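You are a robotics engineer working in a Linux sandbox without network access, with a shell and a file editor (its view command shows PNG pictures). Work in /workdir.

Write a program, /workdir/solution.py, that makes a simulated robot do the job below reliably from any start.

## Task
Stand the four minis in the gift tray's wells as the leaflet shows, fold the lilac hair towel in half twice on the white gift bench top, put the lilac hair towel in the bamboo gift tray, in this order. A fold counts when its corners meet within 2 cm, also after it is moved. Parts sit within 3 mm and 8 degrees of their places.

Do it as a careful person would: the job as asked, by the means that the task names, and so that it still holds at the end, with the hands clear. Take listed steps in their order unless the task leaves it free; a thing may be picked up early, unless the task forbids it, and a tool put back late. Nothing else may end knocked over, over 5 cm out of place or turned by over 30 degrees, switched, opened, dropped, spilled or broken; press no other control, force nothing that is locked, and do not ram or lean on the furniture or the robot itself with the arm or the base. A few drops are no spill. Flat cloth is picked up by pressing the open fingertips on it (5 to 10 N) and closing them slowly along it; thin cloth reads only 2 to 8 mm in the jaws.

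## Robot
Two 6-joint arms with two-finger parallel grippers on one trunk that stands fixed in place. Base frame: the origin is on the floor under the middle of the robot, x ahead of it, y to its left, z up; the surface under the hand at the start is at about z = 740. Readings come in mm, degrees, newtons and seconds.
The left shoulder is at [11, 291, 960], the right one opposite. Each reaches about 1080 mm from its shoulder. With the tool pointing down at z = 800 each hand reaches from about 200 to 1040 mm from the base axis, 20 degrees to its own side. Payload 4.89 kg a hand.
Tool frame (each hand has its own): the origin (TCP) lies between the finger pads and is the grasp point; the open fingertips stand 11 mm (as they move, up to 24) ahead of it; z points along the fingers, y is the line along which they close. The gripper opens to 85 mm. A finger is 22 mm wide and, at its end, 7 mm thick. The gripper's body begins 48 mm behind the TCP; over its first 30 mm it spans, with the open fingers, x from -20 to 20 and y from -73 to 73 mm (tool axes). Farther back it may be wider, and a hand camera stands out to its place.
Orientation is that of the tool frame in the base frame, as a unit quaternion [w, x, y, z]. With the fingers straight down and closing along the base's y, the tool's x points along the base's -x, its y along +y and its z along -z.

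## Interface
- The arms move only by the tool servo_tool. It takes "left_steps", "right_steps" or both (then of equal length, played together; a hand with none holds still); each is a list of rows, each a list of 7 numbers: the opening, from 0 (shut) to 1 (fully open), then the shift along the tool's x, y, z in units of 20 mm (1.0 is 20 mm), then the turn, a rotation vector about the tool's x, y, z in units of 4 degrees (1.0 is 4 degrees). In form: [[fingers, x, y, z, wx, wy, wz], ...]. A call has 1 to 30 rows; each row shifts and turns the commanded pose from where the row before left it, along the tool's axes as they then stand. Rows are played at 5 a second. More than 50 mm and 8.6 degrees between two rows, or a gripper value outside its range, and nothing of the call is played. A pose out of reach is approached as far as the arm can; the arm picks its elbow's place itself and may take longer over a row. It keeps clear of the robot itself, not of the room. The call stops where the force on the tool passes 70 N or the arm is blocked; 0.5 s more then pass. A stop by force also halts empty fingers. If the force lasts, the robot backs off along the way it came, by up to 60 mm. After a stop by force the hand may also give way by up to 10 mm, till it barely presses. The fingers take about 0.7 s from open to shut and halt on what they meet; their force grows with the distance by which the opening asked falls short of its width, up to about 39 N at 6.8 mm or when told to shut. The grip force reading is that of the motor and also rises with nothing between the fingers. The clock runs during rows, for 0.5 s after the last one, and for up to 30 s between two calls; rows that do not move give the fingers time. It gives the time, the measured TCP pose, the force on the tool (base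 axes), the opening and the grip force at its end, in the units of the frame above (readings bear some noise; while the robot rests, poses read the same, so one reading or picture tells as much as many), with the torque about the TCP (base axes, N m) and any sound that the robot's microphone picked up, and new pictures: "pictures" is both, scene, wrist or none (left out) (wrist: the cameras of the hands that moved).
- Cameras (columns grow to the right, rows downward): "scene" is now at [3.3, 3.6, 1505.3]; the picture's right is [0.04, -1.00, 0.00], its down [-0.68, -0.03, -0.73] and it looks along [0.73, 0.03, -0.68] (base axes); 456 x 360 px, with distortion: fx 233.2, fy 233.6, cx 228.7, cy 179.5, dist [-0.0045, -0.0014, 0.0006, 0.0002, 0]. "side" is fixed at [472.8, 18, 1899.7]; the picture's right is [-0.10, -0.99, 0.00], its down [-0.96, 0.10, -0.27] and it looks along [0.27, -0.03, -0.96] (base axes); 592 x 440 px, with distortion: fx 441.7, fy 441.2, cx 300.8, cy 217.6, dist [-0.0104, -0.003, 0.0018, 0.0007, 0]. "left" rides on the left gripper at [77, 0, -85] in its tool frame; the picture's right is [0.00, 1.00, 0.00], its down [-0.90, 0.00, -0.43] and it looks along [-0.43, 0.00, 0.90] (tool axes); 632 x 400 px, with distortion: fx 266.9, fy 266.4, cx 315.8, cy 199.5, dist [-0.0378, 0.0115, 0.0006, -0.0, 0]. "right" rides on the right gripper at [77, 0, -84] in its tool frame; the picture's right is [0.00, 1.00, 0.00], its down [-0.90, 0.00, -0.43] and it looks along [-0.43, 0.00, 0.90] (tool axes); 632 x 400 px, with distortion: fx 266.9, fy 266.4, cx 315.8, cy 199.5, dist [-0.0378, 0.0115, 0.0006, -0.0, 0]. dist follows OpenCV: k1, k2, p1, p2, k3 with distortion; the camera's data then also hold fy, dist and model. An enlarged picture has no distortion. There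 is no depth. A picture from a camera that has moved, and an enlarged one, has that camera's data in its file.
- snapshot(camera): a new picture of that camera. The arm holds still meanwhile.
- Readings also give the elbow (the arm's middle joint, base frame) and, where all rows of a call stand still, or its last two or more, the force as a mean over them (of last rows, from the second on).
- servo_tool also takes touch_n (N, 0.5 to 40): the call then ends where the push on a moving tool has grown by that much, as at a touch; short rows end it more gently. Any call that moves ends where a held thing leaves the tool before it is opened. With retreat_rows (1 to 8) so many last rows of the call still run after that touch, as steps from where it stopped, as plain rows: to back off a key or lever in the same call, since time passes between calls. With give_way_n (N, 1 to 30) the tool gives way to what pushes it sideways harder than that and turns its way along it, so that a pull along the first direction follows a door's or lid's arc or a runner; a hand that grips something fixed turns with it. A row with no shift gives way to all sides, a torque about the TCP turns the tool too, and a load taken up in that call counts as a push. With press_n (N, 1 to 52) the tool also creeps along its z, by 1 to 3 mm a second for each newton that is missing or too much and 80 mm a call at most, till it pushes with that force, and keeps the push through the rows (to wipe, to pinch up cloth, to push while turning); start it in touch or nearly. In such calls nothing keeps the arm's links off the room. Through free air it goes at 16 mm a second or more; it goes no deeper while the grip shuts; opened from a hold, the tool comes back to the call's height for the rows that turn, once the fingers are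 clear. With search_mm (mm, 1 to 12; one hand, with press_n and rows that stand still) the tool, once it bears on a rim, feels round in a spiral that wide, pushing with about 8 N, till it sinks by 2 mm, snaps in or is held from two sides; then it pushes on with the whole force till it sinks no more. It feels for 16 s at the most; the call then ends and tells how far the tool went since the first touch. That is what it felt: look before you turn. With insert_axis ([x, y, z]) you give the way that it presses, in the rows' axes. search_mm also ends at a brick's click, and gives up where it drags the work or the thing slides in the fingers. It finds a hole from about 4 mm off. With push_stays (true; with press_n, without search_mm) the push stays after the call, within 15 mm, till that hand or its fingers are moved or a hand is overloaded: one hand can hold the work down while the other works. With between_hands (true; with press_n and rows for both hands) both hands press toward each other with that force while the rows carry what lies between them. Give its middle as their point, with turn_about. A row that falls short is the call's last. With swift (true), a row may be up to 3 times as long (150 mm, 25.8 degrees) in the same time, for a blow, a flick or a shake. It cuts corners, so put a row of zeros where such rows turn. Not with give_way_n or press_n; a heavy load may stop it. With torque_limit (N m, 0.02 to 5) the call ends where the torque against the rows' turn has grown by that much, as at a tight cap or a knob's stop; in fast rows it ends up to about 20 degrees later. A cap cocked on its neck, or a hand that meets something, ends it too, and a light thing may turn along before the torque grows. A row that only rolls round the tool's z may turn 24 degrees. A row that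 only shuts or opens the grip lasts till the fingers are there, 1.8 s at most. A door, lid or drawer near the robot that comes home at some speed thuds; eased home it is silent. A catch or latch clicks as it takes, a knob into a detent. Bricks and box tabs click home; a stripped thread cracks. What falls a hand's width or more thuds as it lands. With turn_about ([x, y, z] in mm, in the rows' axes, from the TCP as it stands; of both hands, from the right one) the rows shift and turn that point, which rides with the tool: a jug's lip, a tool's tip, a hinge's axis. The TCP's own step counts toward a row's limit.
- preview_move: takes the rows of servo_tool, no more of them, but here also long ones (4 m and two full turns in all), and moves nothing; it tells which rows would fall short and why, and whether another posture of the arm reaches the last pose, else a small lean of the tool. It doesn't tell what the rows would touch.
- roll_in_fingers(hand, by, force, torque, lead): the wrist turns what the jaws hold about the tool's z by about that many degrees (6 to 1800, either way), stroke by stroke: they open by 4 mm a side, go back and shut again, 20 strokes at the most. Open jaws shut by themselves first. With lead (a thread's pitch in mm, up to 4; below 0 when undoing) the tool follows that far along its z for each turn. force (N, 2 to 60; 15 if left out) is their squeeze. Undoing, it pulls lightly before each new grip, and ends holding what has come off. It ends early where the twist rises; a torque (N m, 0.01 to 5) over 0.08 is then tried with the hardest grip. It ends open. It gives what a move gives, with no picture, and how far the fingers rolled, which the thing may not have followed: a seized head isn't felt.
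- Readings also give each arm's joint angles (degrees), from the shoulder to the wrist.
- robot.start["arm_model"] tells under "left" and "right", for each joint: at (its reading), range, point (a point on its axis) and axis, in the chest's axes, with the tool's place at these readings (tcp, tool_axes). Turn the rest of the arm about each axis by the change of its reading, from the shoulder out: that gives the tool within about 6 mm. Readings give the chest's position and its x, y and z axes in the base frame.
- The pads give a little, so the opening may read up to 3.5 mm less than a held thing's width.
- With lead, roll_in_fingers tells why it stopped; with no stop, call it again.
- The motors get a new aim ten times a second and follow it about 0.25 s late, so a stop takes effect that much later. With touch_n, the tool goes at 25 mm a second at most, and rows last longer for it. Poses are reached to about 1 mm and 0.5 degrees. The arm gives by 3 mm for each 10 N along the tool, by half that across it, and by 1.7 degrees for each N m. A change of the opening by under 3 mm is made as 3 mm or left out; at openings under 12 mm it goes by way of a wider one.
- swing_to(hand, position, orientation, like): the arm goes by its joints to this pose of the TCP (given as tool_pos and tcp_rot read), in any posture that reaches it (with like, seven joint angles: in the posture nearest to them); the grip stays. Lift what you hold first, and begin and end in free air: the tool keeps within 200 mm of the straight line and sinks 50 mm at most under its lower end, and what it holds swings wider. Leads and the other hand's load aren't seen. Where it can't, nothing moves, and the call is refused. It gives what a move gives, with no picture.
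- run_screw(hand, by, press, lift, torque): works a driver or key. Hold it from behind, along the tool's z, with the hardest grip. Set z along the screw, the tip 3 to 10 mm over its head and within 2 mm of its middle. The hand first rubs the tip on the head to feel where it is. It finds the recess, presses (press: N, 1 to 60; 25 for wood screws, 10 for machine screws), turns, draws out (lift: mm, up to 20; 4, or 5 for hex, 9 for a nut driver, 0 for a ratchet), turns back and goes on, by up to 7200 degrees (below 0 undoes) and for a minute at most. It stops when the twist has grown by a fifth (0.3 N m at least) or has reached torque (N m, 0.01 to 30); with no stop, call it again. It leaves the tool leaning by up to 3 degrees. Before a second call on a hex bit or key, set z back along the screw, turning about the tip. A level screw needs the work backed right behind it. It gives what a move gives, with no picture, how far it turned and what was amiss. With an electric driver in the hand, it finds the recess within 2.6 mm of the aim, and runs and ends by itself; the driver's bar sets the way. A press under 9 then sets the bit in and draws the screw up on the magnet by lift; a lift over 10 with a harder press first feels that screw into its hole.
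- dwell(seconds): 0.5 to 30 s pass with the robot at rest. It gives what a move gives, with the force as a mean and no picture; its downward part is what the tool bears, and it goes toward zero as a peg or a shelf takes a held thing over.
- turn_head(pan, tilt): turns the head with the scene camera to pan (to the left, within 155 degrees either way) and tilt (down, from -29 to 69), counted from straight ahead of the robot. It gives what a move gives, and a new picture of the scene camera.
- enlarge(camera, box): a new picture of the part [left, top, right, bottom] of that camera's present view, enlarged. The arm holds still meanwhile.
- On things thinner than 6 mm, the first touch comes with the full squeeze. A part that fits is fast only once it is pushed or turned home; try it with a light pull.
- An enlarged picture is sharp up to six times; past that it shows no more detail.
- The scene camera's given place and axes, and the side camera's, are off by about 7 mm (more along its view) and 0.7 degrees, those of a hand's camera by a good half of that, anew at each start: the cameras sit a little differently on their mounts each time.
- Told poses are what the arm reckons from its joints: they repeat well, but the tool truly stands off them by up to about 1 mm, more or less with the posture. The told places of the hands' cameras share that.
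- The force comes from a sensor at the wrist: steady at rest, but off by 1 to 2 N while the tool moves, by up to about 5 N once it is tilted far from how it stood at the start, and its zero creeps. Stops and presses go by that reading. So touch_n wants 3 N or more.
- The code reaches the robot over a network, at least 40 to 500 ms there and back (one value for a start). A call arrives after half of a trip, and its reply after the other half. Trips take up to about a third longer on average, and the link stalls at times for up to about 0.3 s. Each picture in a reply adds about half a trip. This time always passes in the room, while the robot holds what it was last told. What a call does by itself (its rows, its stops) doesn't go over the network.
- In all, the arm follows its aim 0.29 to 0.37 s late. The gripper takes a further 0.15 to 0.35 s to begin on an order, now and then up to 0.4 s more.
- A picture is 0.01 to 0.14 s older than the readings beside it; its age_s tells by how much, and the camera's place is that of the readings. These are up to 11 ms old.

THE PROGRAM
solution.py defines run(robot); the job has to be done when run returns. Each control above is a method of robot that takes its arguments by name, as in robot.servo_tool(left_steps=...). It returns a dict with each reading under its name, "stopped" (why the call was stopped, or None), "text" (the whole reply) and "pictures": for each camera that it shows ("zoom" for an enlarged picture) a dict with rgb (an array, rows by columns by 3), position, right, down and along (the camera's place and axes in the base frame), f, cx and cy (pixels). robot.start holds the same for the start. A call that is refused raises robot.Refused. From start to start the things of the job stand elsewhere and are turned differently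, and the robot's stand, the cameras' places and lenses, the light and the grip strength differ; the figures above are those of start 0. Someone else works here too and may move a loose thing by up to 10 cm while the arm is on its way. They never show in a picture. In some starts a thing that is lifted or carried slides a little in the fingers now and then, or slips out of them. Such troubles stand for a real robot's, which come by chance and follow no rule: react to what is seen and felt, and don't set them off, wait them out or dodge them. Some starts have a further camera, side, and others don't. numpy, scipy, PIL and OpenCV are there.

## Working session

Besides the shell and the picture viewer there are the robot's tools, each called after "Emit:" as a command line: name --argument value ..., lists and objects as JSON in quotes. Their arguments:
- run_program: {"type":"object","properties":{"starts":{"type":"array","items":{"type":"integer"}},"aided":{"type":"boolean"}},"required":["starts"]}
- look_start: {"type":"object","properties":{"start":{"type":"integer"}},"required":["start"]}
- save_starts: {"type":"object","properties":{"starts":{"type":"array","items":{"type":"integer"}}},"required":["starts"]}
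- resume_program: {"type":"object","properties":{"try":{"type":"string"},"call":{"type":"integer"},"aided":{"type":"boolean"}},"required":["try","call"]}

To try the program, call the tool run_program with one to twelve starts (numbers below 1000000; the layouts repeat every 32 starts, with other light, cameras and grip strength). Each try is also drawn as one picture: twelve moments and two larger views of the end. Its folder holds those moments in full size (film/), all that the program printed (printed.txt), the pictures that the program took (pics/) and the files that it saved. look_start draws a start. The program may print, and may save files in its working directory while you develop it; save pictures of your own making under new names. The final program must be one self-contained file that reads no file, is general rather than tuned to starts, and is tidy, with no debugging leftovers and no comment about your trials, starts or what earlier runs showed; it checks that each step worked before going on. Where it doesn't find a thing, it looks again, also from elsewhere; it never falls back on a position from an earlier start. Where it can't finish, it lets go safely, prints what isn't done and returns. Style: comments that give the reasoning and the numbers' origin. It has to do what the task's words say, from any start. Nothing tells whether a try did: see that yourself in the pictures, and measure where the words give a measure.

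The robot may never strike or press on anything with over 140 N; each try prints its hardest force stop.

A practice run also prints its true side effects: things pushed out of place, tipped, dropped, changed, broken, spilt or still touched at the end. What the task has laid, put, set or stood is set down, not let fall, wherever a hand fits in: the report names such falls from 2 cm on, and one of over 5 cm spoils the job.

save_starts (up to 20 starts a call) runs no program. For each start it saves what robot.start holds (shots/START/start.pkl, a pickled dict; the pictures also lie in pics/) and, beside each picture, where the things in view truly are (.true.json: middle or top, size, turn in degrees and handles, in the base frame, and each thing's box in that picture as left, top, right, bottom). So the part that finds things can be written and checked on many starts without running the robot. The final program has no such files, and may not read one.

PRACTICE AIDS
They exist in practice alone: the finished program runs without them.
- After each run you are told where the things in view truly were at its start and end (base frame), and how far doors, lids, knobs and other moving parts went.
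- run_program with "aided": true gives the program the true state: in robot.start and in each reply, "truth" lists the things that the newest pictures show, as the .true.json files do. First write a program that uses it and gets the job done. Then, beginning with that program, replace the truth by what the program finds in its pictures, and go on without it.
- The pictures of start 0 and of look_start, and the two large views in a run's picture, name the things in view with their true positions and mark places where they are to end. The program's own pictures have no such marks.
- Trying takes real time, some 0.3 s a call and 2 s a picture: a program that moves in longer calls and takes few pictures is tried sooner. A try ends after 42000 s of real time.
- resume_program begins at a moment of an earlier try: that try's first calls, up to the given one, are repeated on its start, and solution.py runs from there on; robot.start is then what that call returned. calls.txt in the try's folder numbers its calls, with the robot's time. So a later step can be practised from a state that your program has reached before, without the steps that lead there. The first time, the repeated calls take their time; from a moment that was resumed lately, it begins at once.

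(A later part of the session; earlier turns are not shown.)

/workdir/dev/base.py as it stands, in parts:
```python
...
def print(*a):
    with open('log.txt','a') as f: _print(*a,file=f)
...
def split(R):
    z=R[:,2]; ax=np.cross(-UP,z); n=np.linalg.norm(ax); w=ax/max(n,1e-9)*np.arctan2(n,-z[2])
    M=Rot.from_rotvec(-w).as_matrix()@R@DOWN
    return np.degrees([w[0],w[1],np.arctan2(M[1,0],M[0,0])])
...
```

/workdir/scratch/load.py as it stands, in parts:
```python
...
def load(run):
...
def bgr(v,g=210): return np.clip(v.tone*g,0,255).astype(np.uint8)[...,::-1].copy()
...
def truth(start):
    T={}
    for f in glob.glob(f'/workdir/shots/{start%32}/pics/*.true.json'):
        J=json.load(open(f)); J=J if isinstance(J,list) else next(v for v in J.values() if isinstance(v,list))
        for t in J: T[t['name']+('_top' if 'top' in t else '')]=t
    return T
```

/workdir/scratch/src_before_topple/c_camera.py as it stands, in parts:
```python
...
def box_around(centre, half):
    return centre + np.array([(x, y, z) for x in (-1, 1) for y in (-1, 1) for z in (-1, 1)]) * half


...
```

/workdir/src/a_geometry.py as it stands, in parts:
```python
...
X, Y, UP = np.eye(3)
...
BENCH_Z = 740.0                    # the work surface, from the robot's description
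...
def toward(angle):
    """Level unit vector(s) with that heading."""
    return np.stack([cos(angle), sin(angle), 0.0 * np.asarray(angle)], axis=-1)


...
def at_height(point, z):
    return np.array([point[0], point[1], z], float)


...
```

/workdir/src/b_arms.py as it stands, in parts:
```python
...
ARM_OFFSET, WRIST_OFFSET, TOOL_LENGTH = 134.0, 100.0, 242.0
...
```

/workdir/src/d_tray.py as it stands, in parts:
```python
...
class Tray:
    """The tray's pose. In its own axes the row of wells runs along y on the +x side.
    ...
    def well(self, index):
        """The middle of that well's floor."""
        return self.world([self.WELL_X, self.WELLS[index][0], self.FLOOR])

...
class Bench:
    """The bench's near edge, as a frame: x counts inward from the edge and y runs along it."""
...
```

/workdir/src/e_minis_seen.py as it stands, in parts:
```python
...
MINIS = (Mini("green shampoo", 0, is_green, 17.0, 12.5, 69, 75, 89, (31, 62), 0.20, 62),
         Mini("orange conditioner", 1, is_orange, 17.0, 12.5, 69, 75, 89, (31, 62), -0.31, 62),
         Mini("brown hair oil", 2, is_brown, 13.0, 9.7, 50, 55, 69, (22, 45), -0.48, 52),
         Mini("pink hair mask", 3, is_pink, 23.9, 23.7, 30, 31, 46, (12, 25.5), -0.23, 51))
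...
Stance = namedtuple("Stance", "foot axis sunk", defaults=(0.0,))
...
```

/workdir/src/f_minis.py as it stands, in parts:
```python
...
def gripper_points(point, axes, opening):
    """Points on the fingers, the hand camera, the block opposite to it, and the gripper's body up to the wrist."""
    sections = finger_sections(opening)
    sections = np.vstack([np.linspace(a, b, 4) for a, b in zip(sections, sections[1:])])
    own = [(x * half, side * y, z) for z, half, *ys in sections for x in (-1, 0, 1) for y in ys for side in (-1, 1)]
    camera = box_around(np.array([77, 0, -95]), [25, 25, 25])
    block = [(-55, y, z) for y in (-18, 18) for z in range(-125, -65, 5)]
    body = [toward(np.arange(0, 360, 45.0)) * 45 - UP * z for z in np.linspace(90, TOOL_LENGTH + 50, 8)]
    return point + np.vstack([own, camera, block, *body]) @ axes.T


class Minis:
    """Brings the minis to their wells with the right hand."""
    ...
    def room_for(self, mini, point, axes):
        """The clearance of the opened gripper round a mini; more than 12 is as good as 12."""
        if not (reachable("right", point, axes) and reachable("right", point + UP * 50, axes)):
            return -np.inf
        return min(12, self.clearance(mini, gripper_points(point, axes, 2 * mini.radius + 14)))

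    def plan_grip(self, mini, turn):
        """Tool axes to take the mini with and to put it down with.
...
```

```bash
cd /workdir && cat scratch/load.py; cat > scratch/t40.py <<'E'
import numpy as np
from scipy.spatial.transform import Rotation
R=Rotation.from_quat(np.roll([-0.19, 0.735, -0.613, -0.22],-1)).as_matrix()
p=np.array([845.7,-66,812.])
for z in (830,836,840): print((np.array([867,-186,z])-p)@R)
print(R)
E
python3 scratch/t40.py; grep -n "TROUBLE\|STAGE\|tray \[\|stroke\|set upright" runs/033_start5363/log.txt | cut -c1-160; sed -n 1,60p src/e_minis_seen.py
```

```text
import glob,pickle,time,json,sys
debug=lambda *a,**k:None
for f in sorted(glob.glob('/workdir/src/[a-y]_*.py')): exec(compile(open(f).read(),f,'exec'))
np.set_printoptions(precision=2,suppress=True,linewidth=220)
sys.path.insert(0,'/workdir/tools'); from montage import montage
def load(run):
    d=glob.glob(f'/workdir/runs/{run}')[0]; M=pickle.load(open(d+'/meta.pkl','rb'))
    F=[f for f in sorted(glob.glob(d+'/pics/*.png')) if not f.split('/')[-1].startswith('000_')]
    K=[l.split()[3] for l in open(d+'/calls.txt') if l.split()[3] in ('snapshot','enlarge','turn_head')]
    F=[f for f,k in zip(F[::-1],K[::-1]) if k!='turn_head'][::-1]
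    F=F[len(F)-len(M):]; out=[]
    for m,f in zip(M,F):
        a=Arms.__new__(Arms); a.readings=m['readings']; e=Eyes(a); e.mounts[m['camera']]=m['mount']
        e.newest[m['camera']]=type('W',(),dict(white=m['white']))
        v=e.view(m['camera'],dict(m['picture'],rgb=cv2.imread(f)[...,::-1])); v.arms=a; v.file=f; v.truth=m['truth']; v.call=m['call']; v.camera=m['camera']; out.append(v)
    return [None]+out
def bgr(v,g=210): return np.clip(v.tone*g,0,255).astype(np.uint8)[...,::-1].copy()
def crop(v,sets,k,pad=12,g=210):
    P=[v.project(p) for p in sets]; Q=np.vstack(P); lo=np.maximum(Q.min(0)-pad,0).astype(int); hi=(Q.max(0)+pad).astype(int)
    im=cv2.resize(bgr(v,g)[lo[1]:hi[1],lo[0]:hi[0]],None,fx=k,fy=k,interpolation=cv2.INTER_CUBIC)
    for Pi,c in zip(P,[(255,80,0),(0,255,255),(0,0,255),(0,255,0)]):
        for p in Pi: cv2.circle(im,tuple(np.round((p-lo+.5)*k-.5).astype(int).tolist()),1,c,-1)
    return im
def sil(v,m,st): return np.vstack([silhouette(v,so)[0] for so in solids(m,st)])
def truth(start):
    T={}
    for f in glob.glob(f'/workdir/shots/{start%32}/pics/*.true.json'):
        J=json.load(open(f)); J=J if isinstance(J,list) else next(v for v in J.values() if isinstance(v,list))
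        for t in J: T[t['name']+('_top' if 'top' in t else '')]=t
    return T
[ 9.12829090e+01  6.39254208e-02 -8.27352188e+01]
[ 8.79465172e+01  6.47380194e-03 -8.77217195e+01]
[ 8.57222560e+01 -3.18272773e-02 -9.10460532e+01]
[[ 0.15208087 -0.98422379 -0.09041533]
 [-0.81710635 -0.17666873  0.54874892]
 [-0.5560653  -0.00957527 -0.83108344]]
5:[c22 p10 t44] STAGE green shampoo rim [126.1  98.   54. ]
9:[c33 p16 t69] tray [-1.2  0.   0. ] [ 816.4 -275.6  -92.1] 0.94
11:[c35 p17 t74] tray [0. 0. 0.] [ 816.5 -275.4  -92. ] 0.95
13:[c35 p17 t74] set upright 0.0 False
15:[c44 p18 t96] tray [0. 0. 0.] [ 816.5 -276.7  -92. ] 0.93
17:[c46 p19 t101] tray [0.  1.2 0. ] [ 816.8 -276.   -91.9] 0.94
19:[c46 p19 t101] set upright 50.0 True
21:[c55 p20 t127] tray [-1.2  0.   0. ] [ 816.2 -276.1  -91.9] 0.92
25:[c57 p21 t131] tray [1.2 0.  0. ] [ 817.  -275.8  -92. ] 0.93
28:[c63 p23 t144] tray [-1.2  0.   0. ] [ 816.2 -275.5  -92.1] 0.89
32:[c71 p24 t158] tray [0. 0. 0.] [ 815.9 -276.4  -92. ] 0.91
38:[c81 p27 t184] STAGE orange conditioner block [142.2  30.1  54. ]
44:[c94 p34 t236] set upright 50.0 True
46:[c103 p35 t259] tray [-1.2  0.   0. ] [ 816.3 -276.   -92. ] 0.92
50:[c105 p36 t263] tray [0. 0. 0.] [ 816.8 -275.8  -92.1] 0.94
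53:[c111 p38 t273] tray [0. 0. 0.] [ 816.8 -276.1  -92.1] 0.94
58:[c120 p39 t287] tray [0. 0. 0.] [ 816.1 -276.1  -92.1] 0.92
64:[c130 p42 t309] STAGE brown hair oil beside [106.5 -25.9  54. ]
70:[c143 p49 t335] stroke [  0.5 -24.   -0. ] 3
75:[c168 p54 t385] set upright 0.0 False
77:[c177 p55 t405] tray [-1.2 -1.2  0. ] [ 822.7 -237.1  -96. ] 0.92
79:[c179 p56 t410] tray [0. 0. 0.] [ 823.  -236.7  -96.2] 0.92
81:[c179 p56 t410] set upright 50.0 True
83:[c188 p57 t440] tray [0. 0. 0.] [ 822.5 -237.9  -95.7] 0.9
87:[c190 p58 t445] tray [1.2 1.2 0. ] [ 823.3 -236.7  -96.3] 0.88
90:[c196 p60 t458] tray [0. 0. 0.] [ 823.3 -236.7  -96.1] 0.94
96:[c206 p61 t472] tray [0. 0. 0.] [ 823.1 -236.5  -96.2] 0.92
102:[c216 p64 t498] STAGE pink hair mask block [106.6 -88.3  54. ]
105:[c225 p69 t513] tray [-1.2 -1.2  0. ] [ 823.2 -237.3  -96.2] 0.7
107:[c227 p70 t524] tray [0.  1.2 0. ] [ 824.  -236.6  -96.4] 0.88
109:[c227 p70 t524] set upright 2.0 True
111:[c236 p71 t547] tray [-1.2  0.   0. ] [ 823. -237.  -96.] 0.9
114:[c238 p72 t552] tray [1.2 0.  0. ] [ 823.6 -236.   -96.4] 0.92
118:[c240 p73 t557] tray [ 0.  -1.2  0. ] [ 823.5 -236.8  -96.3] 0.92
121:[c246 p75 t568] tray [0.  1.2 0. ] [ 823.7 -236.4  -96.3] 0.9
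127:[c256 p76 t583] tray [0. 0. 0.] [ 823.4 -236.6  -96.3] 0.91


# ---------------------------------------------------------------------------------------------
# Finding the minis
# ---------------------------------------------------------------------------------------------

# The colour limits lie between the measured (red, blue) tints: green (-0.15, -0.19), bamboo
# (0.21, -0.36), orange (0.38, -0.50), brown (0.52, -0.50), the caps (0.24, -0.15) and pink
# (0.28, 0.06). Gloss draws each of them toward the bench's (0, 0).

def is_green(tone):
    _, red, blue = tints(tone)
    return ramp(red, -0.02, -0.07) * ramp(blue, -0.04, -0.09)


def is_orange(tone):
    light, red, blue = tints(tone)
    redness = red + 0.45 * blue
    return ramp(redness, 0.08, 0.12) * ramp(redness, 0.26, 0.22) * ramp(blue, -0.16, -0.24) * ramp(light, 0.3, 0.45)


def is_brown(tone):
    light, red, blue = tints(tone)
    return ramp(red + 0.45 * blue, 0.09, 0.13) * ramp(blue, -0.05, -0.12) * ramp(light, 0.7, 0.6)


def is_pink(tone):
    light, red, blue = tints(tone)
    return ramp(red - np.maximum(blue, -2 * blue), 0.07, 0.12) * ramp(light, 0.35, 0.45)


# Sizes are measured in hand camera pictures, as heights above the foot: where the straight body
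# ends, where the cap begins and where the label lies. `label_tint` is by how much the label's red
# tint differs from the body's. `hold` is the TCP's height in the grip: the pads lie on the straight
# body while the fingertips stay above the tray's rim.
Mini = namedtuple("Mini", "name well colour radius cap_radius shoulder neck height label label_tint hold")

# The leaflet's steps 2 to 5, in order. It shows every label facing the jar's end of the row.
MINIS = (Mini("green shampoo", 0, is_green, 17.0, 12.5, 69, 75, 89, (31, 62), 0.20, 62),
         Mini("orange conditioner", 1, is_orange, 17.0, 12.5, 69, 75, 89, (31, 62), -0.31, 62),
         Mini("brown hair oil", 2, is_brown, 13.0, 9.7, 50, 55, 69, (22, 45), -0.48, 52),
         Mini("pink hair mask", 3, is_pink, 23.9, 23.7, 30, 31, 46, (12, 25.5), -0.23, 51))
JAR = MINIS[-1]
LABEL_YAW = -90.0                  # in the tray's axes
BEVEL = 1.4                        # of the foot and of the cap's top

# Where a mini's foot is, where its axis points, and how much of it a well hides.
Stance = namedtuple("Stance", "foot axis sunk", defaults=(0.0,))


def middle_of(mini, stance):
    return stance.foot + stance.axis * mini.height / 2


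def is_upright(stance):
    return stance.axis[2] > cos(20)


def is_aslant(stance):
    return 0.01 < abs(stance.axis[2]) <= cos(20)
```

```bash
cd /workdir && for s in 5121 5154 5188 5222 5293; do echo == $s; grep -n "TROUBLE\|STAGE\|stroke\|set upright\|right_contact\|right_ft\|right_tool_pos\|right_tcp" runs/033_start$s/log.txt | cut -c1-160; done
```

```text
== 5121
5:[c21 p10 t54] STAGE green shampoo rim [119.3  97.1  54. ]
13:[c34 p17 t92] set upright 20.0 False
19:[c45 p19 t126] set upright 50.0 True
38:[c80 p27 t226] STAGE orange conditioner beside [155.2  20.6  54. ]
45:[c95 p35 t265] stroke [ -5.5 -23.4   0. ] 3
50:[c120 p40 t324] set upright 23.0 False
56:[c131 p42 t354] set upright 50.0 True
77:[c168 p50 t451] STAGE brown hair oil rim [137.9 -43.8  54. ]
83:[c181 p57 t485] set upright 50.0 True
84:[c185 p57 t500] TROUBLE stopped in row 7 (right hand): the held thing left the tool; the commanded pose is now the measured one
89:[c197 p62 t529] set upright 50.0 True
108:[c232 p70 t624] STAGE pink hair mask rim [148.1 -79.3  54. ]
114:[c245 p77 t654] set upright 50.0 True
== 5154
5:[c21 p10 t46] STAGE green shampoo rim [ 87.  150.6  54. ]
12:[c38 p19 t84] set upright 50.0 True
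33:[c74 p28 t187] STAGE orange conditioner block [103.3  32.   54. ]
52:[c106 p39 t279] STAGE brown hair oil block [ 72.9 -25.7  54. ]
92:[c165 p59 t435] STAGE pink hair mask block [ 58.7 -87.6  54. ]
100:[c178 p66 t474] stroke [ 0.2 -8.   0. ] 1
105:[c187 p68 t496] set upright 0.0 False
111:[c198 p70 t525] set upright 53.0 True
== 5188
5:[c21 p10 t47] STAGE green shampoo block [121.1  66.9  54. ]
13:[c34 p17 t78] set upright 20.0 False
19:[c45 p19 t109] set upright 51.0 True
43:[c84 p28 t210] STAGE orange conditioner rim [138.3 -20.9  54. ]
49:[c97 p35 t245] set upright 50.0 True
70:[c134 p43 t328] STAGE brown hair oil rim [  82.7 -138.2   54. ]
76:[c147 p50 t352] set upright 0.0 False
82:[c158 p52 t378] set upright 50.0 True
92:right_tool_pos: [807.3, -156.8, 815.9]
93:right_tcp_rot: [-0.188, 0.755, -0.583, -0.235]
94:right_contact_force: [-2.6, 2.9, 24.1]
95:right_ft_torque: [-2.95, -0.53, -0.2]
104:[c162 p52 t398] TROUBLE the right hand fell short of [ 805. -156.  806.]
114:right_tool_pos: [801.4, -154.4, 835.0]
115:right_tcp_rot: [-0.208, 0.747, -0.571, -0.27]
116:right_contact_force: [0.8, 0.3, 0.0]
117:right_ft_torque: [-0.1, 0.06, 0.07]
126:[c163 p52 t400] TROUBLE the right hand fell short of [ 803. -152.  845.]
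151:[c202 p63 t493] STAGE pink hair mask rim [143.8 -89.1  54. ]
157:[c215 p70 t524] set upright 50.0 True
== 5222
5:[c21 p10 t49] STAGE green shampoo rim [ 108.6 -133.9   54. ]
11:[c34 p17 t78] set upright 0.0 False
17:[c45 p19 t106] set upright 50.0 True
35:[c79 p27 t196] STAGE orange conditioner rim [119.   19.5  54. ]
43:[c92 p34 t233] set upright 20.0 False
49:[c103 p36 t262] set upright 50.0 True
71:[c140 p45 t351] STAGE brown hair oil block [138.6 -23.8  54. ]
78:[c155 p53 t386] set upright 50.0 True
99:[c192 p61 t476] STAGE pink hair mask rim [129.6 -94.1  54. ]
== 5293
14:right_tool_pos: [820.8, -230.3, 816.9]
15:right_tcp_rot: [0.248, 0.002, 0.969, -0.017]
16:right_contact_force: [-0.2, -0.2, 14.6]
17:right_ft_torque: [0.22, -0.09, 0.04]
26:[c21 p10 t46] TROUBLE the right hand fell short of [ 821. -232.  809.]
36:right_tool_pos: [744.2, -85.5, 839.4]
37:right_tcp_rot: [0.241, 0.002, 0.97, -0.02]
38:right_contact_force: [0.0, -0.6, -0.6]
39:right_ft_torque: [0.11, 0.02, 0.09]
48:[c22 p10 t49] TROUBLE the right hand fell short of [744. -84. 848.]
68:[c57 p20 t134] STAGE orange conditioner block [100.2  32.3  54. ]
87:[c89 p31 t215] STAGE brown hair oil block [115.6 -28.2  54. ]
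97:[c107 p39 t260] TROUBLE the brown hair oil has slid in the fingers
109:[c127 p45 t306] TROUBLE stopped in row 5 (right hand): the held thing left the tool; the commanded pose is now the measured one
131:[c165 p56 t387] TROUBLE stopped in row 14 (right hand): the held thing left the tool; the commanded pose is now the measured one
```

```bash
cd /workdir && cat > scratch/t41.py <<'E'
exec(open('/workdir/scratch/load.py').read())
ims=[]
for run,ps in (('033_start5329',(20,23,25,31)),('033_start5363',(41,44,46,51))):
    V=load(run)
    for p in ps:
        v=V[p]; print(run,p,v.camera,v.call,v.tone.shape,[ (t['name'],t.get('centre')) for t in (v.truth or []) if 'tray' in t['name']][:1])
        ims.append(cv2.resize(bgr(v),(456,360)))
cv2.imwrite('/workdir/scratch/o.png',np.vstack([np.hstack(ims[:4]),np.hstack(ims[4:])]))
E
python3 scratch/t41.py; grep -n "def box_around" -A4 src/*.py
```

```text
src/c_camera.py:223:def box_around(centre, half):
src/c_camera.py-224-    return centre + np.array([(x, y, z) for x in (-1, 1) for y in (-1, 1) for z in (-1, 1)]) * half
src/c_camera.py-225-
src/c_camera.py-226-
src/c_camera.py-227-def level_grid(xs, ys, z):Traceback (most recent call last):
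  File "/workdir/scratch/t41.py", line 6, in <module>
    v=V[p]; print(run,p,v.camera,v.call,v.tone.shape,[ (t['name'],t.get('centre')) for t in (v.truth or []) if 'tray' in t['name']][:1])
                                                                                                                         ~^^^^^^^^
TypeError: string indices must be integers, not 'str'
```

View /workdir/scratch/o.png

```text
The path /workdir/scratch/o.png does not exist. Please provide a valid path.
```

```bash
cd /workdir && sed -i "s/,\[ (t\['name'\].*\]\[:1\])/,str(v.truth)[:600])/" scratch/t41.py && python3 scratch/t41.py
```

```text
033_start5329 20 scene 57 (360, 456, 3) {'bamboo gift tray': {'name': 'bamboo gift tray', 'centre': [838.0, -131.0, 756.0], 'size': [270.0, 270.0, 32.0], 'yaw': -94.0, 'tilt': 0, 'foot_top_z': [740.0, 772.0]}, 'green mini shampoo bottle': {'name': 'green mini shampoo bottle', 'centre': [924.0, -234.0, 790.0], 'size': [34.0, 34.0, 89.0], 'yaw': -95.0, 'tilt': 0, 'foot_top_z': [746.0, 835.0]}, 'orange mini conditioner bottle': {'name': 'orange mini conditioner bottle', 'centre': [907.0, -446.0, 784.0], 'size': [34.0, 34.0, 89.0], 'yaw': 100.0, 'tilt': 0, 'foot_top_z': [740.0, 829.0]}, 'brown mini hair oil bottle': {'name': 'brown mini
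033_start5329 23 scene 68 (360, 456, 3) {'bamboo gift tray': {'name': 'bamboo gift tray', 'centre': [833.0, -86.0, 756.0], 'size': [270.0, 270.0, 32.0], 'yaw': -92.0, 'tilt': 0, 'foot_top_z': [740.0, 772.0]}, 'green mini shampoo bottle': {'name': 'green mini shampoo bottle', 'centre': [921.0, -188.0, 790.0], 'size': [34.0, 34.0, 89.0], 'yaw': -93.0, 'tilt': 0, 'foot_top_z': [746.0, 835.0]}, 'orange mini conditioner bottle': {'name': 'orange mini conditioner bottle', 'centre': [818.0, -307.0, 757.0], 'size': [34.0, 34.0, 89.0], 'yaw': -88.0, 'tilt': 90, 'foot_top_z': [733.0, 781.0]}, 'brown mini hair oil bottle': {'name': 'brown mini
033_start5329 25 scene 70 (360, 456, 3) {'bamboo gift tray': {'name': 'bamboo gift tray', 'centre': [833.0, -86.0, 756.0], 'size': [270.0, 270.0, 32.0], 'yaw': -92.0, 'tilt': 0, 'foot_top_z': [740.0, 772.0]}, 'green mini shampoo bottle': {'name': 'green mini shampoo bottle', 'centre': [921.0, -188.0, 790.0], 'size': [34.0, 34.0, 89.0], 'yaw': -93.0, 'tilt': 0, 'foot_top_z': [746.0, 835.0]}, 'orange mini conditioner bottle': {'name': 'orange mini conditioner bottle', 'centre': [818.0, -307.0, 757.0], 'size': [34.0, 34.0, 89.0], 'yaw': -88.0, 'tilt': 90, 'foot_top_z': [733.0, 781.0]}, 'brown mini hair oil bottle': {'name': 'brown mini
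033_start5329 31 scene 87 (360, 456, 3) {'bamboo gift tray': {'name': 'bamboo gift tray', 'centre': [833.0, -86.0, 756.0], 'size': [270.0, 270.0, 32.0], 'yaw': -92.0, 'tilt': 0, 'foot_top_z': [740.0, 772.0]}, 'green mini shampoo bottle': {'name': 'green mini shampoo bottle', 'centre': [921.0, -188.0, 790.0], 'size': [34.0, 34.0, 89.0], 'yaw': -93.0, 'tilt': 0, 'foot_top_z': [746.0, 835.0]}, 'orange mini conditioner bottle': {'name': 'orange mini conditioner bottle', 'centre': [802.0, -308.0, 757.0], 'size': [34.0, 34.0, 89.0], 'yaw': -88.0, 'tilt': 90, 'foot_top_z': [733.0, 781.0]}, 'brown mini hair oil bottle': {'name': 'brown mini
033_start5363 41 scene 124 (360, 456, 3) {'bamboo gift tray': {'name': 'bamboo gift tray', 'centre': [817.0, -276.0, 756.0], 'size': [270.0, 270.0, 32.0], 'yaw': -92.0, 'tilt': 0, 'foot_top_z': [740.0, 772.0]}, 'green mini shampoo bottle': {'name': 'green mini shampoo bottle', 'centre': [905.0, -378.0, 790.0], 'size': [34.0, 34.0, 89.0], 'yaw': -94.0, 'tilt': 0, 'foot_top_z': [746.0, 835.0]}, 'orange mini conditioner bottle': {'name': 'orange mini conditioner bottle', 'centre': [846.0, -375.0, 790.0], 'size': [34.0, 34.0, 89.0], 'yaw': -92.0, 'tilt': 0, 'foot_top_z': [746.0, 835.0]}, 'brown mini hair oil bottle': {'name': 'brown mini
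033_start5363 44 scene 135 (360, 456, 3) {'bamboo gift tray': {'name': 'bamboo gift tray', 'centre': [823.0, -236.0, 756.0], 'size': [270.0, 270.0, 32.0], 'yaw': -96.0, 'tilt': 0, 'foot_top_z': [740.0, 772.0]}, 'green mini shampoo bottle': {'name': 'green mini shampoo bottle', 'centre': [904.0, -345.0, 790.0], 'size': [34.0, 34.0, 89.0], 'yaw': -98.0, 'tilt': 0, 'foot_top_z': [746.0, 835.0]}, 'orange mini conditioner bottle': {'name': 'orange mini conditioner bottle', 'centre': [845.0, -338.0, 790.0], 'size': [34.0, 34.0, 89.0], 'yaw': -96.0, 'tilt': 0, 'foot_top_z': [746.0, 835.0]}, 'brown mini hair oil bottle': {'name': 'brown mini
033_start5363 46 scene 137 (360, 456, 3) {'bamboo gift tray': {'name': 'bamboo gift tray', 'centre': [823.0, -236.0, 756.0], 'size': [270.0, 270.0, 32.0], 'yaw': -96.0, 'tilt': 0, 'foot_top_z': [740.0, 772.0]}, 'green mini shampoo bottle': {'name': 'green mini shampoo bottle', 'centre': [904.0, -345.0, 790.0], 'size': [34.0, 34.0, 89.0], 'yaw': -98.0, 'tilt': 0, 'foot_top_z': [746.0, 835.0]}, 'orange mini conditioner bottle': {'name': 'orange mini conditioner bottle', 'centre': [845.0, -338.0, 790.0], 'size': [34.0, 34.0, 89.0], 'yaw': -96.0, 'tilt': 0, 'foot_top_z': [746.0, 835.0]}, 'brown mini hair oil bottle': {'name': 'brown mini
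033_start5363 51 scene 163 (360, 456, 3) {'bamboo gift tray': {'name': 'bamboo gift tray', 'centre': [823.0, -236.0, 756.0], 'size': [270.0, 270.0, 32.0], 'yaw': -96.0, 'tilt': 0, 'foot_top_z': [740.0, 772.0]}, 'green mini shampoo bottle': {'name': 'green mini shampoo bottle', 'centre': [904.0, -345.0, 790.0], 'size': [34.0, 34.0, 89.0], 'yaw': -98.0, 'tilt': 0, 'foot_top_z': [746.0, 835.0]}, 'orange mini conditioner bottle': {'name': 'orange mini conditioner bottle', 'centre': [845.0, -338.0, 790.0], 'size': [34.0, 34.0, 89.0], 'yaw': -96.0, 'tilt': 0, 'foot_top_z': [746.0, 835.0]}, 'brown mini hair oil bottle': {'name': 'brown mini
```

View /workdir/scratch/o.png

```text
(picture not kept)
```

```bash
cd /workdir && grep -n "box_around\|gripper_points" src/*.py; cat scratch/t33.py | head -60; cat tools/build.py
```

```text
src/c_camera.py:191:            palm = box_around(-63 * UP, [22, 52, 17])
src/c_camera.py:223:def box_around(centre, half):
src/d_tray.py:33:        return self.world(box_around(UP * self.RIM / 2, [self.HALF + margin, self.HALF + margin, self.RIM / 2]))
src/d_tray.py:229:        edge_views.append(self.eyes.close_up("scene", box_around(fold_place, [100, 300, 0])))
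src/d_tray.py:240:                view = self.eyes.close_up("scene", box_around(rough.centre + [0, -110, 40], [200, 270, 50]))
src/f_minis.py:10:def gripper_points(point, axes, opening):
src/f_minis.py:15:    camera = box_around(np.array([77, 0, -95]), [25, 25, 25])
src/f_minis.py:174:        return min(12, self.clearance(mini, gripper_points(point, axes, 2 * mini.radius + 14)))
src/f_minis.py:332:                    rise = -depth - gripper_points(0, axes, 2 * mini.radius + 14)[:, 2].min()
src/f_minis.py:354:                    if (self.room_for(mini, *put) > 4 and gripper_points(*put, 2 * mini.radius)[:, 2].min() > place[2]
src/g_towel_seen.py:34:        return np.vstack([box_around(corner + UP * 15, [margin, margin, 15]) for corner in self.corners])
exec(open('/workdir/scratch/load.py').read())
import collections
rng=np.random.default_rng(1); res=collections.Counter()
class Stop(Exception): pass
last=[None]
def debug(*a,**k):
    if a[0]=='set upright': last[0]=a[1:]; raise Stop
for s in range(0,20):
    T=truth(s)
    try:
        t=T['bamboo gift tray']; tray=Tray(*t['centre'][:2],t['yaw']); b=[v for k,v in T.items() if 'bench' in k][0]
        own=[at_height(np.array([v for k,v in T.items() if k.startswith(o.name.split()[0]+' mini')][0]['centre'],float),BENCH_Z) for o in MINIS]
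    except (KeyError,IndexError): continue
    site=type('S',(),dict(tray=tray,bench=Bench(b['top'][0]-310,0)))
    for i,mini in enumerate(MINIS[:3]):
        for rep in range(3):
            M=Minis(None,None,site); M.hover=lambda *a:1
            for j,o in enumerate(MINIS): M.seen[o]=Stance(tray.well(o.well) if j<i else own[j],UP)
            while True:      # anywhere near the way to the well where it can really lie
                ax=toward(rng.uniform(0,360)); mid=own[i]+(tray.well(i)-own[i])*rng.uniform()*LEVEL+ax*mini.height/2+rng.normal(0,20,3)*LEVEL
                line=mid+np.linspace(-.5,.5,9)[:,None]*ax*mini.height; side=np.cross(ax,UP)*mini.radius; P=np.vstack([line+side,line-side])
                bay=tray.depth_in_bay(P).min(); out=(np.abs(tray.local(P)[:,:2]).max(1)-Tray.HALF).min()
                gap=min(np.hypot(*(P-M.seen[o].foot).T[:2]).min()-o.radius for o in MINIS if o is not mini)
                if max(bay,out)>0 and gap>0 and site.bench.local(mid)[0]>10: break
            mid=mid+UP*(mini.radius+6*(bay>0)); seq=[]
            st=M.seen[mini]=Stance(mid-ax*mini.height/2,ax); t0=time.time()
            plan=M.plan_righting(mini,st)
            if plan: seq=['stand' if plan[2][2]<750 else 'lay']
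            else:
                try: sh=M.shift_for_room(mini); seq=['drag' if abs(sh@ax)>1 else 'roll',int(round(np.linalg.norm(sh)))]
                except Trouble:
                    seq.append('none'); print(s,mini.name,mid.round(),round(heading(ax)),'bay %.0f out %.0f gap %.0f stretch %.0f  %.1fs'%(bay,out,gap,stretch('right',mid+UP*64,pointing(0)),time.time()-t0))
            res[str(seq)]+=1
for k in sorted(res): print(k,res[k])
"""build.py dev [extra files] | final"""
import sys,glob,ast
src=''.join(open(f).read() for f in sorted(glob.glob('/workdir/src/[a-y]_*.py')))
if sys.argv[1]=='dev':
    src+=''.join(open(f).read() for f in sys.argv[2:])+open('/workdir/dev/z_debug.py').read()
else:
    lines=src.split('\n'); drop=set()
    for n in ast.walk(ast.parse(src)):
        if isinstance(n,ast.Expr) and isinstance(n.value,ast.Call) and getattr(n.value.func,'id','')=='debug':
            drop|=set(range(n.lineno-1,n.end_lineno))
    src='\n'.join(l for i,l in enumerate(lines) if i not in drop); assert 'debug' not in src
compile(src,'solution.py','exec'); open('/workdir/solution.py','w').write(src); print(len(src.split('\n')),'lines')
```

```bash
cd /workdir && cat src/h_towel.py
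```

```text
# ---------------------------------------------------------------------------------------------
# Folding the towel and laying it in the tray
# ---------------------------------------------------------------------------------------------

OVERHANG = 25.0                    # a hem stands out this far over the bench's edge without drooping
FACING = (0.0, -90.0, -180.0)      # after 0, 1 and 2 folds: where the free edges have to point for the next grip
FULL_GRIP = (1.5, 3.7, 7.5)        # the least opening that 1, 2 and 4 layers read between the pads
OFF_MIDDLE = 11.0                  # the folded towel is carried that far off its middle, toward its four corners

# Where the fingertips let go in the first and the second fold, from the place that geometry gives. The
# hem stands upright in the fingers and tips over as they open; these offsets are the measured effect of that.
RELEASE = ({"left": (-9, 10, 22), "right": (-11, 0, 22)}, {"left": (1, 3, 28)})

# The fingertips' way in laying the folded towel down, as (ahead of its middle, height, lean). It hangs
# 195 below them. Its crease touches down at the far end, the hand comes back and down on an arc of
# about that radius, lets go, and draws the lower finger out over the last three stations.
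LAYING = ((100, 305, 25), (130, 225, 25), (100, 200, 25), (60, 165, 25), (15, 120, 28), (-45, 65, 32), (-79, 22, 35),
          (-99, 42, 35), (-126, 80, 35), (-200, 200, 30))


class Towel:
    """Folds the towel and carries it.

    A pinch from above makes a pleat and leaves the hem's place to chance. So the towel is slid
    under the fingertips till a hem stands out over the bench's edge, and is taken there by its
    faces. Points and headings in this class are in the bench's axes.
    """

    def __init__(self, arms, eyes, site):
        self.arms, self.eyes, self.site = arms, eyes, site
        self.folds = 0             # as last seen
        self.facing = [0.0] * 3    # for each number of folds, the heading from the crease to the free edges
        self.holding = ()          # the hands that have shut on the towel

    def aim(self, hand, tips, axes, opening=None):
        """The aim that brings the fingertips to that point, leaning further if the arm's reach calls for it."""
        tips, axes = self.site.bench.world(tips), self.site.bench.axes @ axes
        ahead = tip_ahead(opening or 0)
        axes = within_reach(hand, tips - ahead * axes[:, 2], axes)
        return Aim(tips - ahead * axes[:, 2], axes, opening)

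    def tips(self, hand):
        return self.site.bench.local(self.arms.point(hand) + tip_ahead(0) * self.arms.axes(hand)[:, 2])

    def withdraw(self):
        """The right hand goes first, and sidles out, since the left arm may reach round it."""
        point = self.arms.point("right")
        with suppress(Trouble):        # if it is hemmed in all the same, it waits for the left one
            if point[2] < BENCH_Z + 140 and apart(point, self.arms.point("left")) < 320:
                self.arms.move({"right": [Aim(at_height(point - [40, 90, 0], BENCH_Z + 150))]})
            self.arms.rest("right")
        for hand in HANDS:
            self.arms.rest(hand)

    def measure(self):
        """The towel's outline, as the head camera sees it with the hands out of the way."""
        self.withdraw()
        bench = self.site.bench
        for view in self.eyes.look_around():
            rough = spot_towel(view, bench)
            if rough is not None and view.shows(view.project(bench.world(rough.surroundings()))).all():
                break
        else:
            raise Trouble("the towel is not in sight")
        view, self.folds = self.eyes.close_up("scene", bench.world(rough.surroundings())), rough.folds
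        cloth, support = outline_of_towel(view, bench, rough, Tray.FLOOR * (self.depth_in_tray(rough) > -60))
        debug("towel", bench.world(cloth.corners), cloth.depths, cloth.widths, round(support, 2))
        # The waves in the unfolded towel shorten a side by up to 15.
        if cloth.misfit > 25 or support < 0.5:
            raise Trouble(f"the towel lies rumpled or askew: its sides are up to {cloth.misfit:.0f} mm off")
        self.facing[self.folds] += wrap(cloth.yaw - self.facing[self.folds], 90)
        return cloth

    def tray_side(self):
        """The y of the tray's leftmost corner."""
        return self.site.bench.local(self.site.tray.corners())[:, 1].max()

    def depth_in_tray(self, cloth):
        """How far inside the tray's compartment the outermost corner lies."""
        return self.site.tray.depth_in_bay(self.site.bench.world(cloth.corners)).min()

    def check_unmoved(self, cloth):
        """The hands cover much of the towel by now, so only lilac outside its old outline counts against it."""
        view = self.eyes.look("scene").without([self.site.bench.world(cloth.surroundings(10))])
        if spot_towel(view, self.site.bench) is not None:
            raise Trouble("the towel is not where it was")

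    def pressing_places(self, cloth):
        """Where each hand presses to slide the towel, and its yaw. Two hands steer better, where they have room."""
        yaw = self.facing[self.folds] + 90
        ahead, across = toward(yaw - 90), toward(yaw)
        if self.folds == 0:
            # Near the leading hem, so that most of the cloth is pulled rather than pushed.
            places = {hand: cloth.middle - 65 * ahead + 140 * SIDE[hand] * across for hand in HANDS}
            return {hand: (place, heading(place - self.site.bench.local(SHOULDER[hand])))
                    for hand, place in places.items()}
        if self.folds == 1:
            # 280 apart, the wrists stay clear of each other when one hand is behind the other.
            return {"left": (cloth.middle + 120 * across, yaw), "right": (cloth.middle - 160 * across, yaw)}
        return {"left": (cloth.middle, yaw)}

    def plan_slide(self, cloth, turn, hem):
        """Shifts and turns that bring the near hem to x = `hem`, keeping the towel on the bench and off the tray."""
        tray_side = self.tray_side()
        # Flat, it leaves room for the right hand's camera beside the tray. As a strip it reaches back
        # beside the leaflet, which is wider than the tray. Both arms reach it well from y = 150 to 200.
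        least = max(tray_side + (290, 195, 170)[self.folds], 150)
        y = np.clip(cloth.middle[1], least, max(least + 10, 200))
        goal = np.array([hem - cloth.moved(UP * turn).corners[:, 0].min(), y - cloth.middle[1], turn])
        stations = np.linspace(0, goal, 2 + int(abs(turn) / 6))[1:]
        for station in stations:
            station[:2] += np.maximum([hem, tray_side + 35] - cloth.moved(station).corners[:, :2].min(axis=0), 0)
        stations[-1, 0] += hem - np.sort(cloth.moved(stations[-1]).corners[:, 0])[:2].mean()
        return stations

    def slide(self, cloth, stations):
        """Presses the open fingertips on the towel and takes it through the stations."""
        bench, places = self.site.bench, self.pressing_places(cloth)
        for lean in range(0, 50, 5):
            # Both fingertips start just above where they will have squeezed the layers to half.
            z = BENCH_Z + 6 + LAYER / 2 * 2 ** self.folds + 11 * sin(lean)
            ways = {hand: [] for hand in places}
            for hand, (place, yaw) in places.items():
                for x in (np.zeros(3), *stations):
                    tips = bench.world(at_height(cloth.middle + spin(x[2]) @ (place - cloth.middle) + x, z))
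                    axes = bench.axes @ pointing(yaw + x[2], lean, yaw + x[2])
                    ways[hand].append(Aim(tips - tip_ahead(OPEN) * axes[:, 2], axes, OPEN))
            if all(stretch(hand, *aim[:2]) < STRETCH_LIMIT - 10 for hand, way in ways.items() for aim in way):
                break
        debug("slide", stations[-1], lean)
        for hand, (first, *_) in ways.items():
            above = at_height(first.point, HOVER_Z)
            self.arms.move({hand: [Aim(above, within_reach(hand, above, first.axes), OPEN)]})
        self.check_unmoved(cloth)
        self.arms.move({hand: way[:1] for hand, way in ways.items()}, step=30)
        self.arms.grip(ways, [OPEN] * 8, press_n=5)
        first_yaw = self.arms.yaw("left")
        try:
            self.arms.move({hand: [Aim(at_height(aim.point, self.arms.point(hand)[2]), aim.axes) for aim in way[1:]]
                            for hand, way in ways.items()}, step=18, turn=6.5, press_n=5)
        finally:
            self.facing[self.folds] += self.arms.yaw("left") - first_yaw
        lift = {hand: [Aim(self.arms.point(hand) + UP * 35)] for hand in ways}
        with suppress(Trouble):        # the robot may take the cloth for a held thing, and stop as it stays behind
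            self.arms.move(lift)
        self.arms.move(lift)

    def bring_to_edge(self):
        """Slides the towel till the hem to be taken stands out over the edge. Returns its outline there.

        A hem that stands out bends down and cannot be measured. So the towel is first squared
        up and measured just inside the edge; after the last pull its far edge tells where the hem is.
        """
        depths = None
        for _ in range(6):
            cloth = self.measure()
            turn = FACING[self.folds] - self.facing[self.folds]
            if abs(turn) > 5 or not -OVERHANG - 15 < cloth.corners[NEAR, 0].mean() < 25:
                depths = None
            elif cloth.corners[NEAR, 0].min() > -10:
                depths = cloth.depths
            if depths is not None:
                cloth = cloth.with_depths(depths)
                debug("hem", cloth.corners[NEAR, 0], turn)
                if abs(cloth.corners[NEAR, 0].mean() + OVERHANG) + abs(sin(turn)) * cloth.widths[0] / 2 < 6:
                    return cloth
            self.slide(cloth, self.plan_slide(cloth, turn, 4 if depths is None else -OVERHANG))
        raise Trouble("the towel does not come to lie at the bench's edge")

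    def scoop(self, cloth, places):
        """Takes the hem at these y: one finger goes under it, then the hand rises as the jaws shut."""
        ways = {}
        for hand, y in places.items():
            # As flat as it can be, unless that brings the wrist too near to the arm's own base.
            lean = 62
            while apart(self.site.bench.world([-45 - (TOOL_LENGTH + 24) * sin(lean), y, 0]), SHOULDER[hand]) < 280:
                lean -= 1
            axes = pointing(90, lean)
            # The lower fingertip's way as (x, z, opening): in under any droop, and up to the cloth's middle.
            low, top = BENCH_Z - (43, 43, 32)[self.folds], BENCH_Z + (4, 4, 8)[self.folds]
            way = [(-42, low + 120, OPEN), (-42, low, OPEN), (-6, low, OPEN), (-6, low + 20, OPEN)]
            way += [(-6 + 2 * s, np.interp(s, (0, 0.77), (low + 20, top)), OPEN * (1 - s))
                    for s in (*np.linspace(0, 1, 10)[1:], 1, 1)]
            ways[hand] = [self.aim(hand, [x, y, z] + unit(np.cross(axes[:, 2], Y)) * opening / 2, axes, opening)
                          for x, z, opening in way]
            self.arms.move({hand: [ways[hand][0]._replace(axes=self.site.bench.axes @ pointing(90, 45))]})
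        self.check_unmoved(cloth)
        self.holding = tuple(places)
        self.arms.move({hand: way[1:4] for hand, way in ways.items()}, step=35)
        self.arms.move({hand: way[4:] for hand, way in ways.items()})
        self.check_grip()

    def check_grip(self):
        debug("grip", [self.arms.width(hand) for hand in self.holding])
        for hand in self.holding:
            if self.arms.width(hand) < FULL_GRIP[self.folds]:
                raise Trouble(f"the {hand} hand does not hold all of the towel's hem")

    def carry(self, ways, step):
        """Takes the shut fingertips through these (point, tool axes)."""
        self.arms.move({hand: [self.aim(hand, *station) for station in way] for hand, way in ways.items()}, step=step)
        self.check_grip()

    def fold_to(self, folds):
        """Folds till the towel is seen to be folded so many times. Returns its outline."""
        cloth = self.measure()
        for made in range(self.folds, folds):
            self.fold()
            cloth = self.measure()
            if self.folds <= made:
                raise Trouble("the towel has not stayed folded")
        return cloth

    def fold(self):
        """Lays the near hem on the far one."""
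        self.site.overview()
        cloth, bench = self.bring_to_edge(), self.site.bench
        # Each hand's near corner, how far to the left of it the hand holds, and the corner that it is to meet.
        # The strip is narrow enough for one hand, and all four of its corners lie on its right side.
        holds = ({"left": (NEAR_LEFT, -22, FAR_LEFT), "right": (NEAR_RIGHT, 22, FAR_RIGHT)},
                 {"left": (NEAR_RIGHT, 62, FAR_RIGHT)})[self.folds]
        self.scoop(cloth, {hand: cloth.corners[near, 1] + inset for hand, (near, inset, _) in holds.items()})
        taken = {hand: self.tips(hand) for hand in holds}
        self.facing[self.folds + 1] = 0.0

        # The near half is drawn up and back. That ends all sliding, and brings the far hem well within reach.
        free = cloth.depths.mean() / 2 - OVERHANG - 11
        raised = {hand: np.array([-0.66 * free, tips[1], BENCH_Z + 5 + 0.72 * free]) for hand, tips in taken.items()}
        self.carry({hand: [(0.7 * taken[hand] + 0.3 * raised[hand], pointing(90, 45)), (raised[hand], pointing(90, 28))]
                    for hand in holds}, step=25)
        expected = cloth.moved(-X * (free - 5)).with_depths(100)
        view = self.eyes.close_up("scene", bench.world(expected.surroundings()))
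        lying, support = fit_towel(view, bench, expected.moved, [20, 20, 3], LAYER * 2 ** self.folds, sides=range(3))
        debug("towel", bench.world(lying.corners), lying.middle - expected.middle, round(support, 2))
        if support < 0.3:              # the arms cover it; the hands' own way tells where they have drawn it
            lying = expected

        ways = {}
        for hand, (near, _, far) in holds.items():
            # Turned over, the hem lies as far beyond the fingertips as it reached in between them.
            bite, inset, _ = taken[hand] - cloth.corners[near]
            goal = lying.corners[far] + [-bite, inset, 0] + RELEASE[self.folds][hand]
            # The arc is flatter than a half circle, so the cloth stays slack and the lower half stays put.
            bow = UP * 0.2 * cloth.depths.mean()
            ways[hand] = [(raised[hand] + (goal - raised[hand]) * s + bow * sin(180 * s), pointing(90, 28 - 34 * s))
                          for s in np.linspace(0, 1, 16)[1:]]
        self.carry(ways, step=45)
        self.arms.grip(holds, [20, 45])
        self.holding = ()
        # Onward first: straight up, the far finger would take the hem with it.
        self.arms.move({hand: [Aim(self.arms.point(hand) + shift, pointing(90)) for shift in ([12, 0, 15], UP * 90)]
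                        for hand in holds})

    def lay_in_tray(self):
        """Lifts the folded towel by its free ends, and lays it along the tray's compartment."""
        margin = -15                   # the raised creases look that much farther out than they are
        if self.depth_in_tray(self.fold_to(2)) > margin:
            return
        self.site.overview()
        cloth = self.bring_to_edge()
        self.site.overview()
        self.scoop(cloth, {"right": cloth.middle[1] + OFF_MIDDLE})
        taken = self.tips("right")
        # Straight up at first, so that the towel peels off the bench and is not dragged over the edge.
        self.carry({"right": [(taken + UP * 60, pointing(90, 55)), (taken + [60, 0, 245], pointing(90, 25)),
                              (taken + [60, -40, LAYING[0][1]], pointing(90, 25))]}, step=25)
        self.carry({"right": self.laying_way(*self.compartment())[:1]}, step=30)
        # A last look, in case the tray has been moved meanwhile. The elbow may be in the way.
        view = self.eyes.close_up("scene", self.site.tray.corners(110))
        self.site.tray = find_tray(view, self.site.tray) or self.site.tray
        debug("tray", self.site.tray.pose, find_tray(view, self.site.tray) is not None)
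        self.lay_down(*self.compartment())
        cloth = self.measure()
        debug("in tray", self.site.tray.local(self.site.bench.world(cloth.corners))[:, :2].round().tolist(), self.depth_in_tray(cloth))
        if self.folds < 2 or self.depth_in_tray(cloth) <= margin:
            raise Trouble("the towel does not lie folded in the tray's compartment")

    def compartment(self):
        """The middle of its floor, and the one of its two lengthwise headings that points away from the right arm."""
        tray, bench = self.site.tray, self.site.bench
        return bench.local(tray.world([Tray.BAY_X, 0, Tray.FLOOR])), wrap(tray.yaw - bench.yaw + 135, 180) - 45

    @staticmethod
    def laying_way(middle, course):
        return [(middle + spin(course) @ [along, OFF_MIDDLE, height], pointing(90 + course, lean, course))
                for along, height, lean in LAYING]

    def lay_down(self, middle, course):
        """Lays the hanging, folded towel down round that point, with its crease toward `course`."""
        way = self.laying_way(middle, course)
        self.carry({"right": way[:2]}, step=30)
        self.carry({"right": way[2:-3]}, step=15)
        self.arms.grip(["right"], [22, 28])
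        self.holding = ()
        self.arms.move({"right": [self.aim("right", *station) for station in way[-3:]]}, step=20)

    def let_go(self):
        """Lays what the hands hold on the bench, or leaves it at the edge if it has not been lifted yet."""
        hands, self.holding = self.holding, ()
        tips = {hand: self.tips(hand) for hand in hands}
        lifted = any(x > 0 or z > BENCH_Z + 20 for x, _, z in tips.values())
        if lifted and self.folds == 2:
            self.arms.rise("right", BENCH_Z + LAYING[0][1])
            self.lay_down(np.array([130, self.tray_side() + 170, BENCH_Z]), 0)
        elif lifted:
            self.arms.move({hand: [self.aim(hand, [max(x, 100), y, height], pointing(90))
                                   for height in (z + 30, BENCH_Z + 45)] for hand, (x, y, z) in tips.items()}, step=20)
            self.arms.grip(hands, [20, 45])
        elif hands:
            self.arms.move({hand: [self.aim(hand, [x, y, z], self.site.bench.axes.T @ self.arms.axes(hand), 40)
                                   for x in (-10, -60)] for hand, (_, y, z) in tips.items()}, step=5)
        self.withdraw()
```

```bash
cd /workdir && (time python3 scratch/t33.py) > scratch/t33_before.txt 2>&1; python3 - <<'E'
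import sys; sys.path.insert(0,'/workdir/tools'); from sub import sub
sub('f_minis.py','''    """Points on the fingers, the hand camera, the block opposite to it, and the gripper's body up to the wrist."""
''','''    """Points on the fingers, the hand camera, the block opposite to it, and the gripper's body up to the wrist.

    They lie so close together that the smallest cap, 19 across, does not fit between them.
    """
''')
sub('f_minis.py','''    camera = box_around(np.array([77, 0, -95]), [25, 25, 25])
    block = [(-55, y, z) for y in (-18, 18) for z in range(-125, -65, 5)]
    body = [toward(np.arange(0, 360, 45.0)) * 45 - UP * z for z in np.linspace(90, TOOL_LENGTH + 50, 8)]
''','''    camera = np.array([77, 0, -95]) + list(product(np.linspace(-25, 25, 4), repeat=3))
    block = [(-55, y, z) for y in (-18, 0, 18) for z in range(-125, -65, 5)]
    body = [toward(np.arange(0, 360, 22.5)) * 45 - UP * z for z in np.linspace(90, TOOL_LENGTH + 50, 13)]
''')
E
(time python3 scratch/t33.py) > scratch/t33_after.txt 2>&1; cat scratch/t33_before.txt scratch/t33_after.txt
```

```text
['drag', 16] 1
['drag', 8] 1
['lay'] 83
['roll', 16] 5
['roll', 24] 2
['roll', 8] 4
['stand'] 84

real	0m10.466s
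user	0m10.333s
sys	0m0.100s
['drag', 16] 1
['drag', 8] 1
['lay'] 85
['roll', 16] 5
['roll', 24] 2
['roll', 8] 4
['stand'] 82

real	0m12.881s
user	0m13.030s
sys	0m0.044s
```

```bash
cd /workdir && grep -n "seen orange\|seen green" runs/033_start5188/log.txt | tail -3; cat > scratch/t42.py <<'E'
exec(open('/workdir/scratch/load.py').read())
import collections
for p,q,tp,mini in (([844,-64,797],[-0.212,0.729,-0.6,-0.254],(840,-86.9,-93.2),MINIS[3]),):
    tray=Tray(*tp); site=type('S',(),dict(tray=tray,bench=Bench(620,0)))
    M=Minis(None,None,site)
    for o in MINIS[:3]: M.seen[o]=Stance(tray.well(o.well),UP)
    M.seen[mini]=Stance(np.array([750,-190,765.]),UP)
    R=Rotation.from_quat(np.roll(q,-1)).as_matrix()
    print([round(M.room_for(mini,np.array(p,float)-UP*d,R),1) for d in (-30,-15,0,10)])
# ordinary plans
res=collections.Counter(); last=[None]
def debug(*a,**k):
    if a[0]=='plan': last[0]=a[2:4]
for s in range(20):
    T=truth(s)
    t=T['bamboo gift tray']; tray=Tray(*t['centre'][:2],t['yaw']); b=[v for k,v in T.items() if 'bench' in k][0]
    own=[at_height(np.array([v for k,v in T.items() if k.startswith(o.name.split()[0]+' mini')][0]['centre'],float),BENCH_Z) for o in MINIS]
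    site=type('S',(),dict(tray=tray,bench=Bench(b['top'][0]-310,0)))
    for i,mini in enumerate(MINIS):
        M=Minis(None,None,site)
        for j,o in enumerate(MINIS): M.seen[o]=Stance(tray.well(o.well) if j<i else own[j],UP)
        for turn in (-170,-100,-30,40,110,175):
            try: M.plan_grip(mini,turn); res[(abs(last[0][0]),last[0][1])]+=1
            except Trouble: res['none']+=1
print(res)
E
python3 scratch/t42.py
```

```text
52:[c106 p36 t271] seen orange conditioner [ 803.3 -144.3  746. ] 
56:[c108 p37 t274] seen orange conditioner [ 803.6 -144.1  746. ] 
65:[c124 p40 t305] seen orange conditioner [ 836.6 -272.4  746. ] 
[np.float64(-9.8), np.float64(-9.8), np.float64(-9.8), np.float64(-9.8)]
Counter({(np.float64(0.0), 0): 468, (np.float64(0.0), 8): 12})
```

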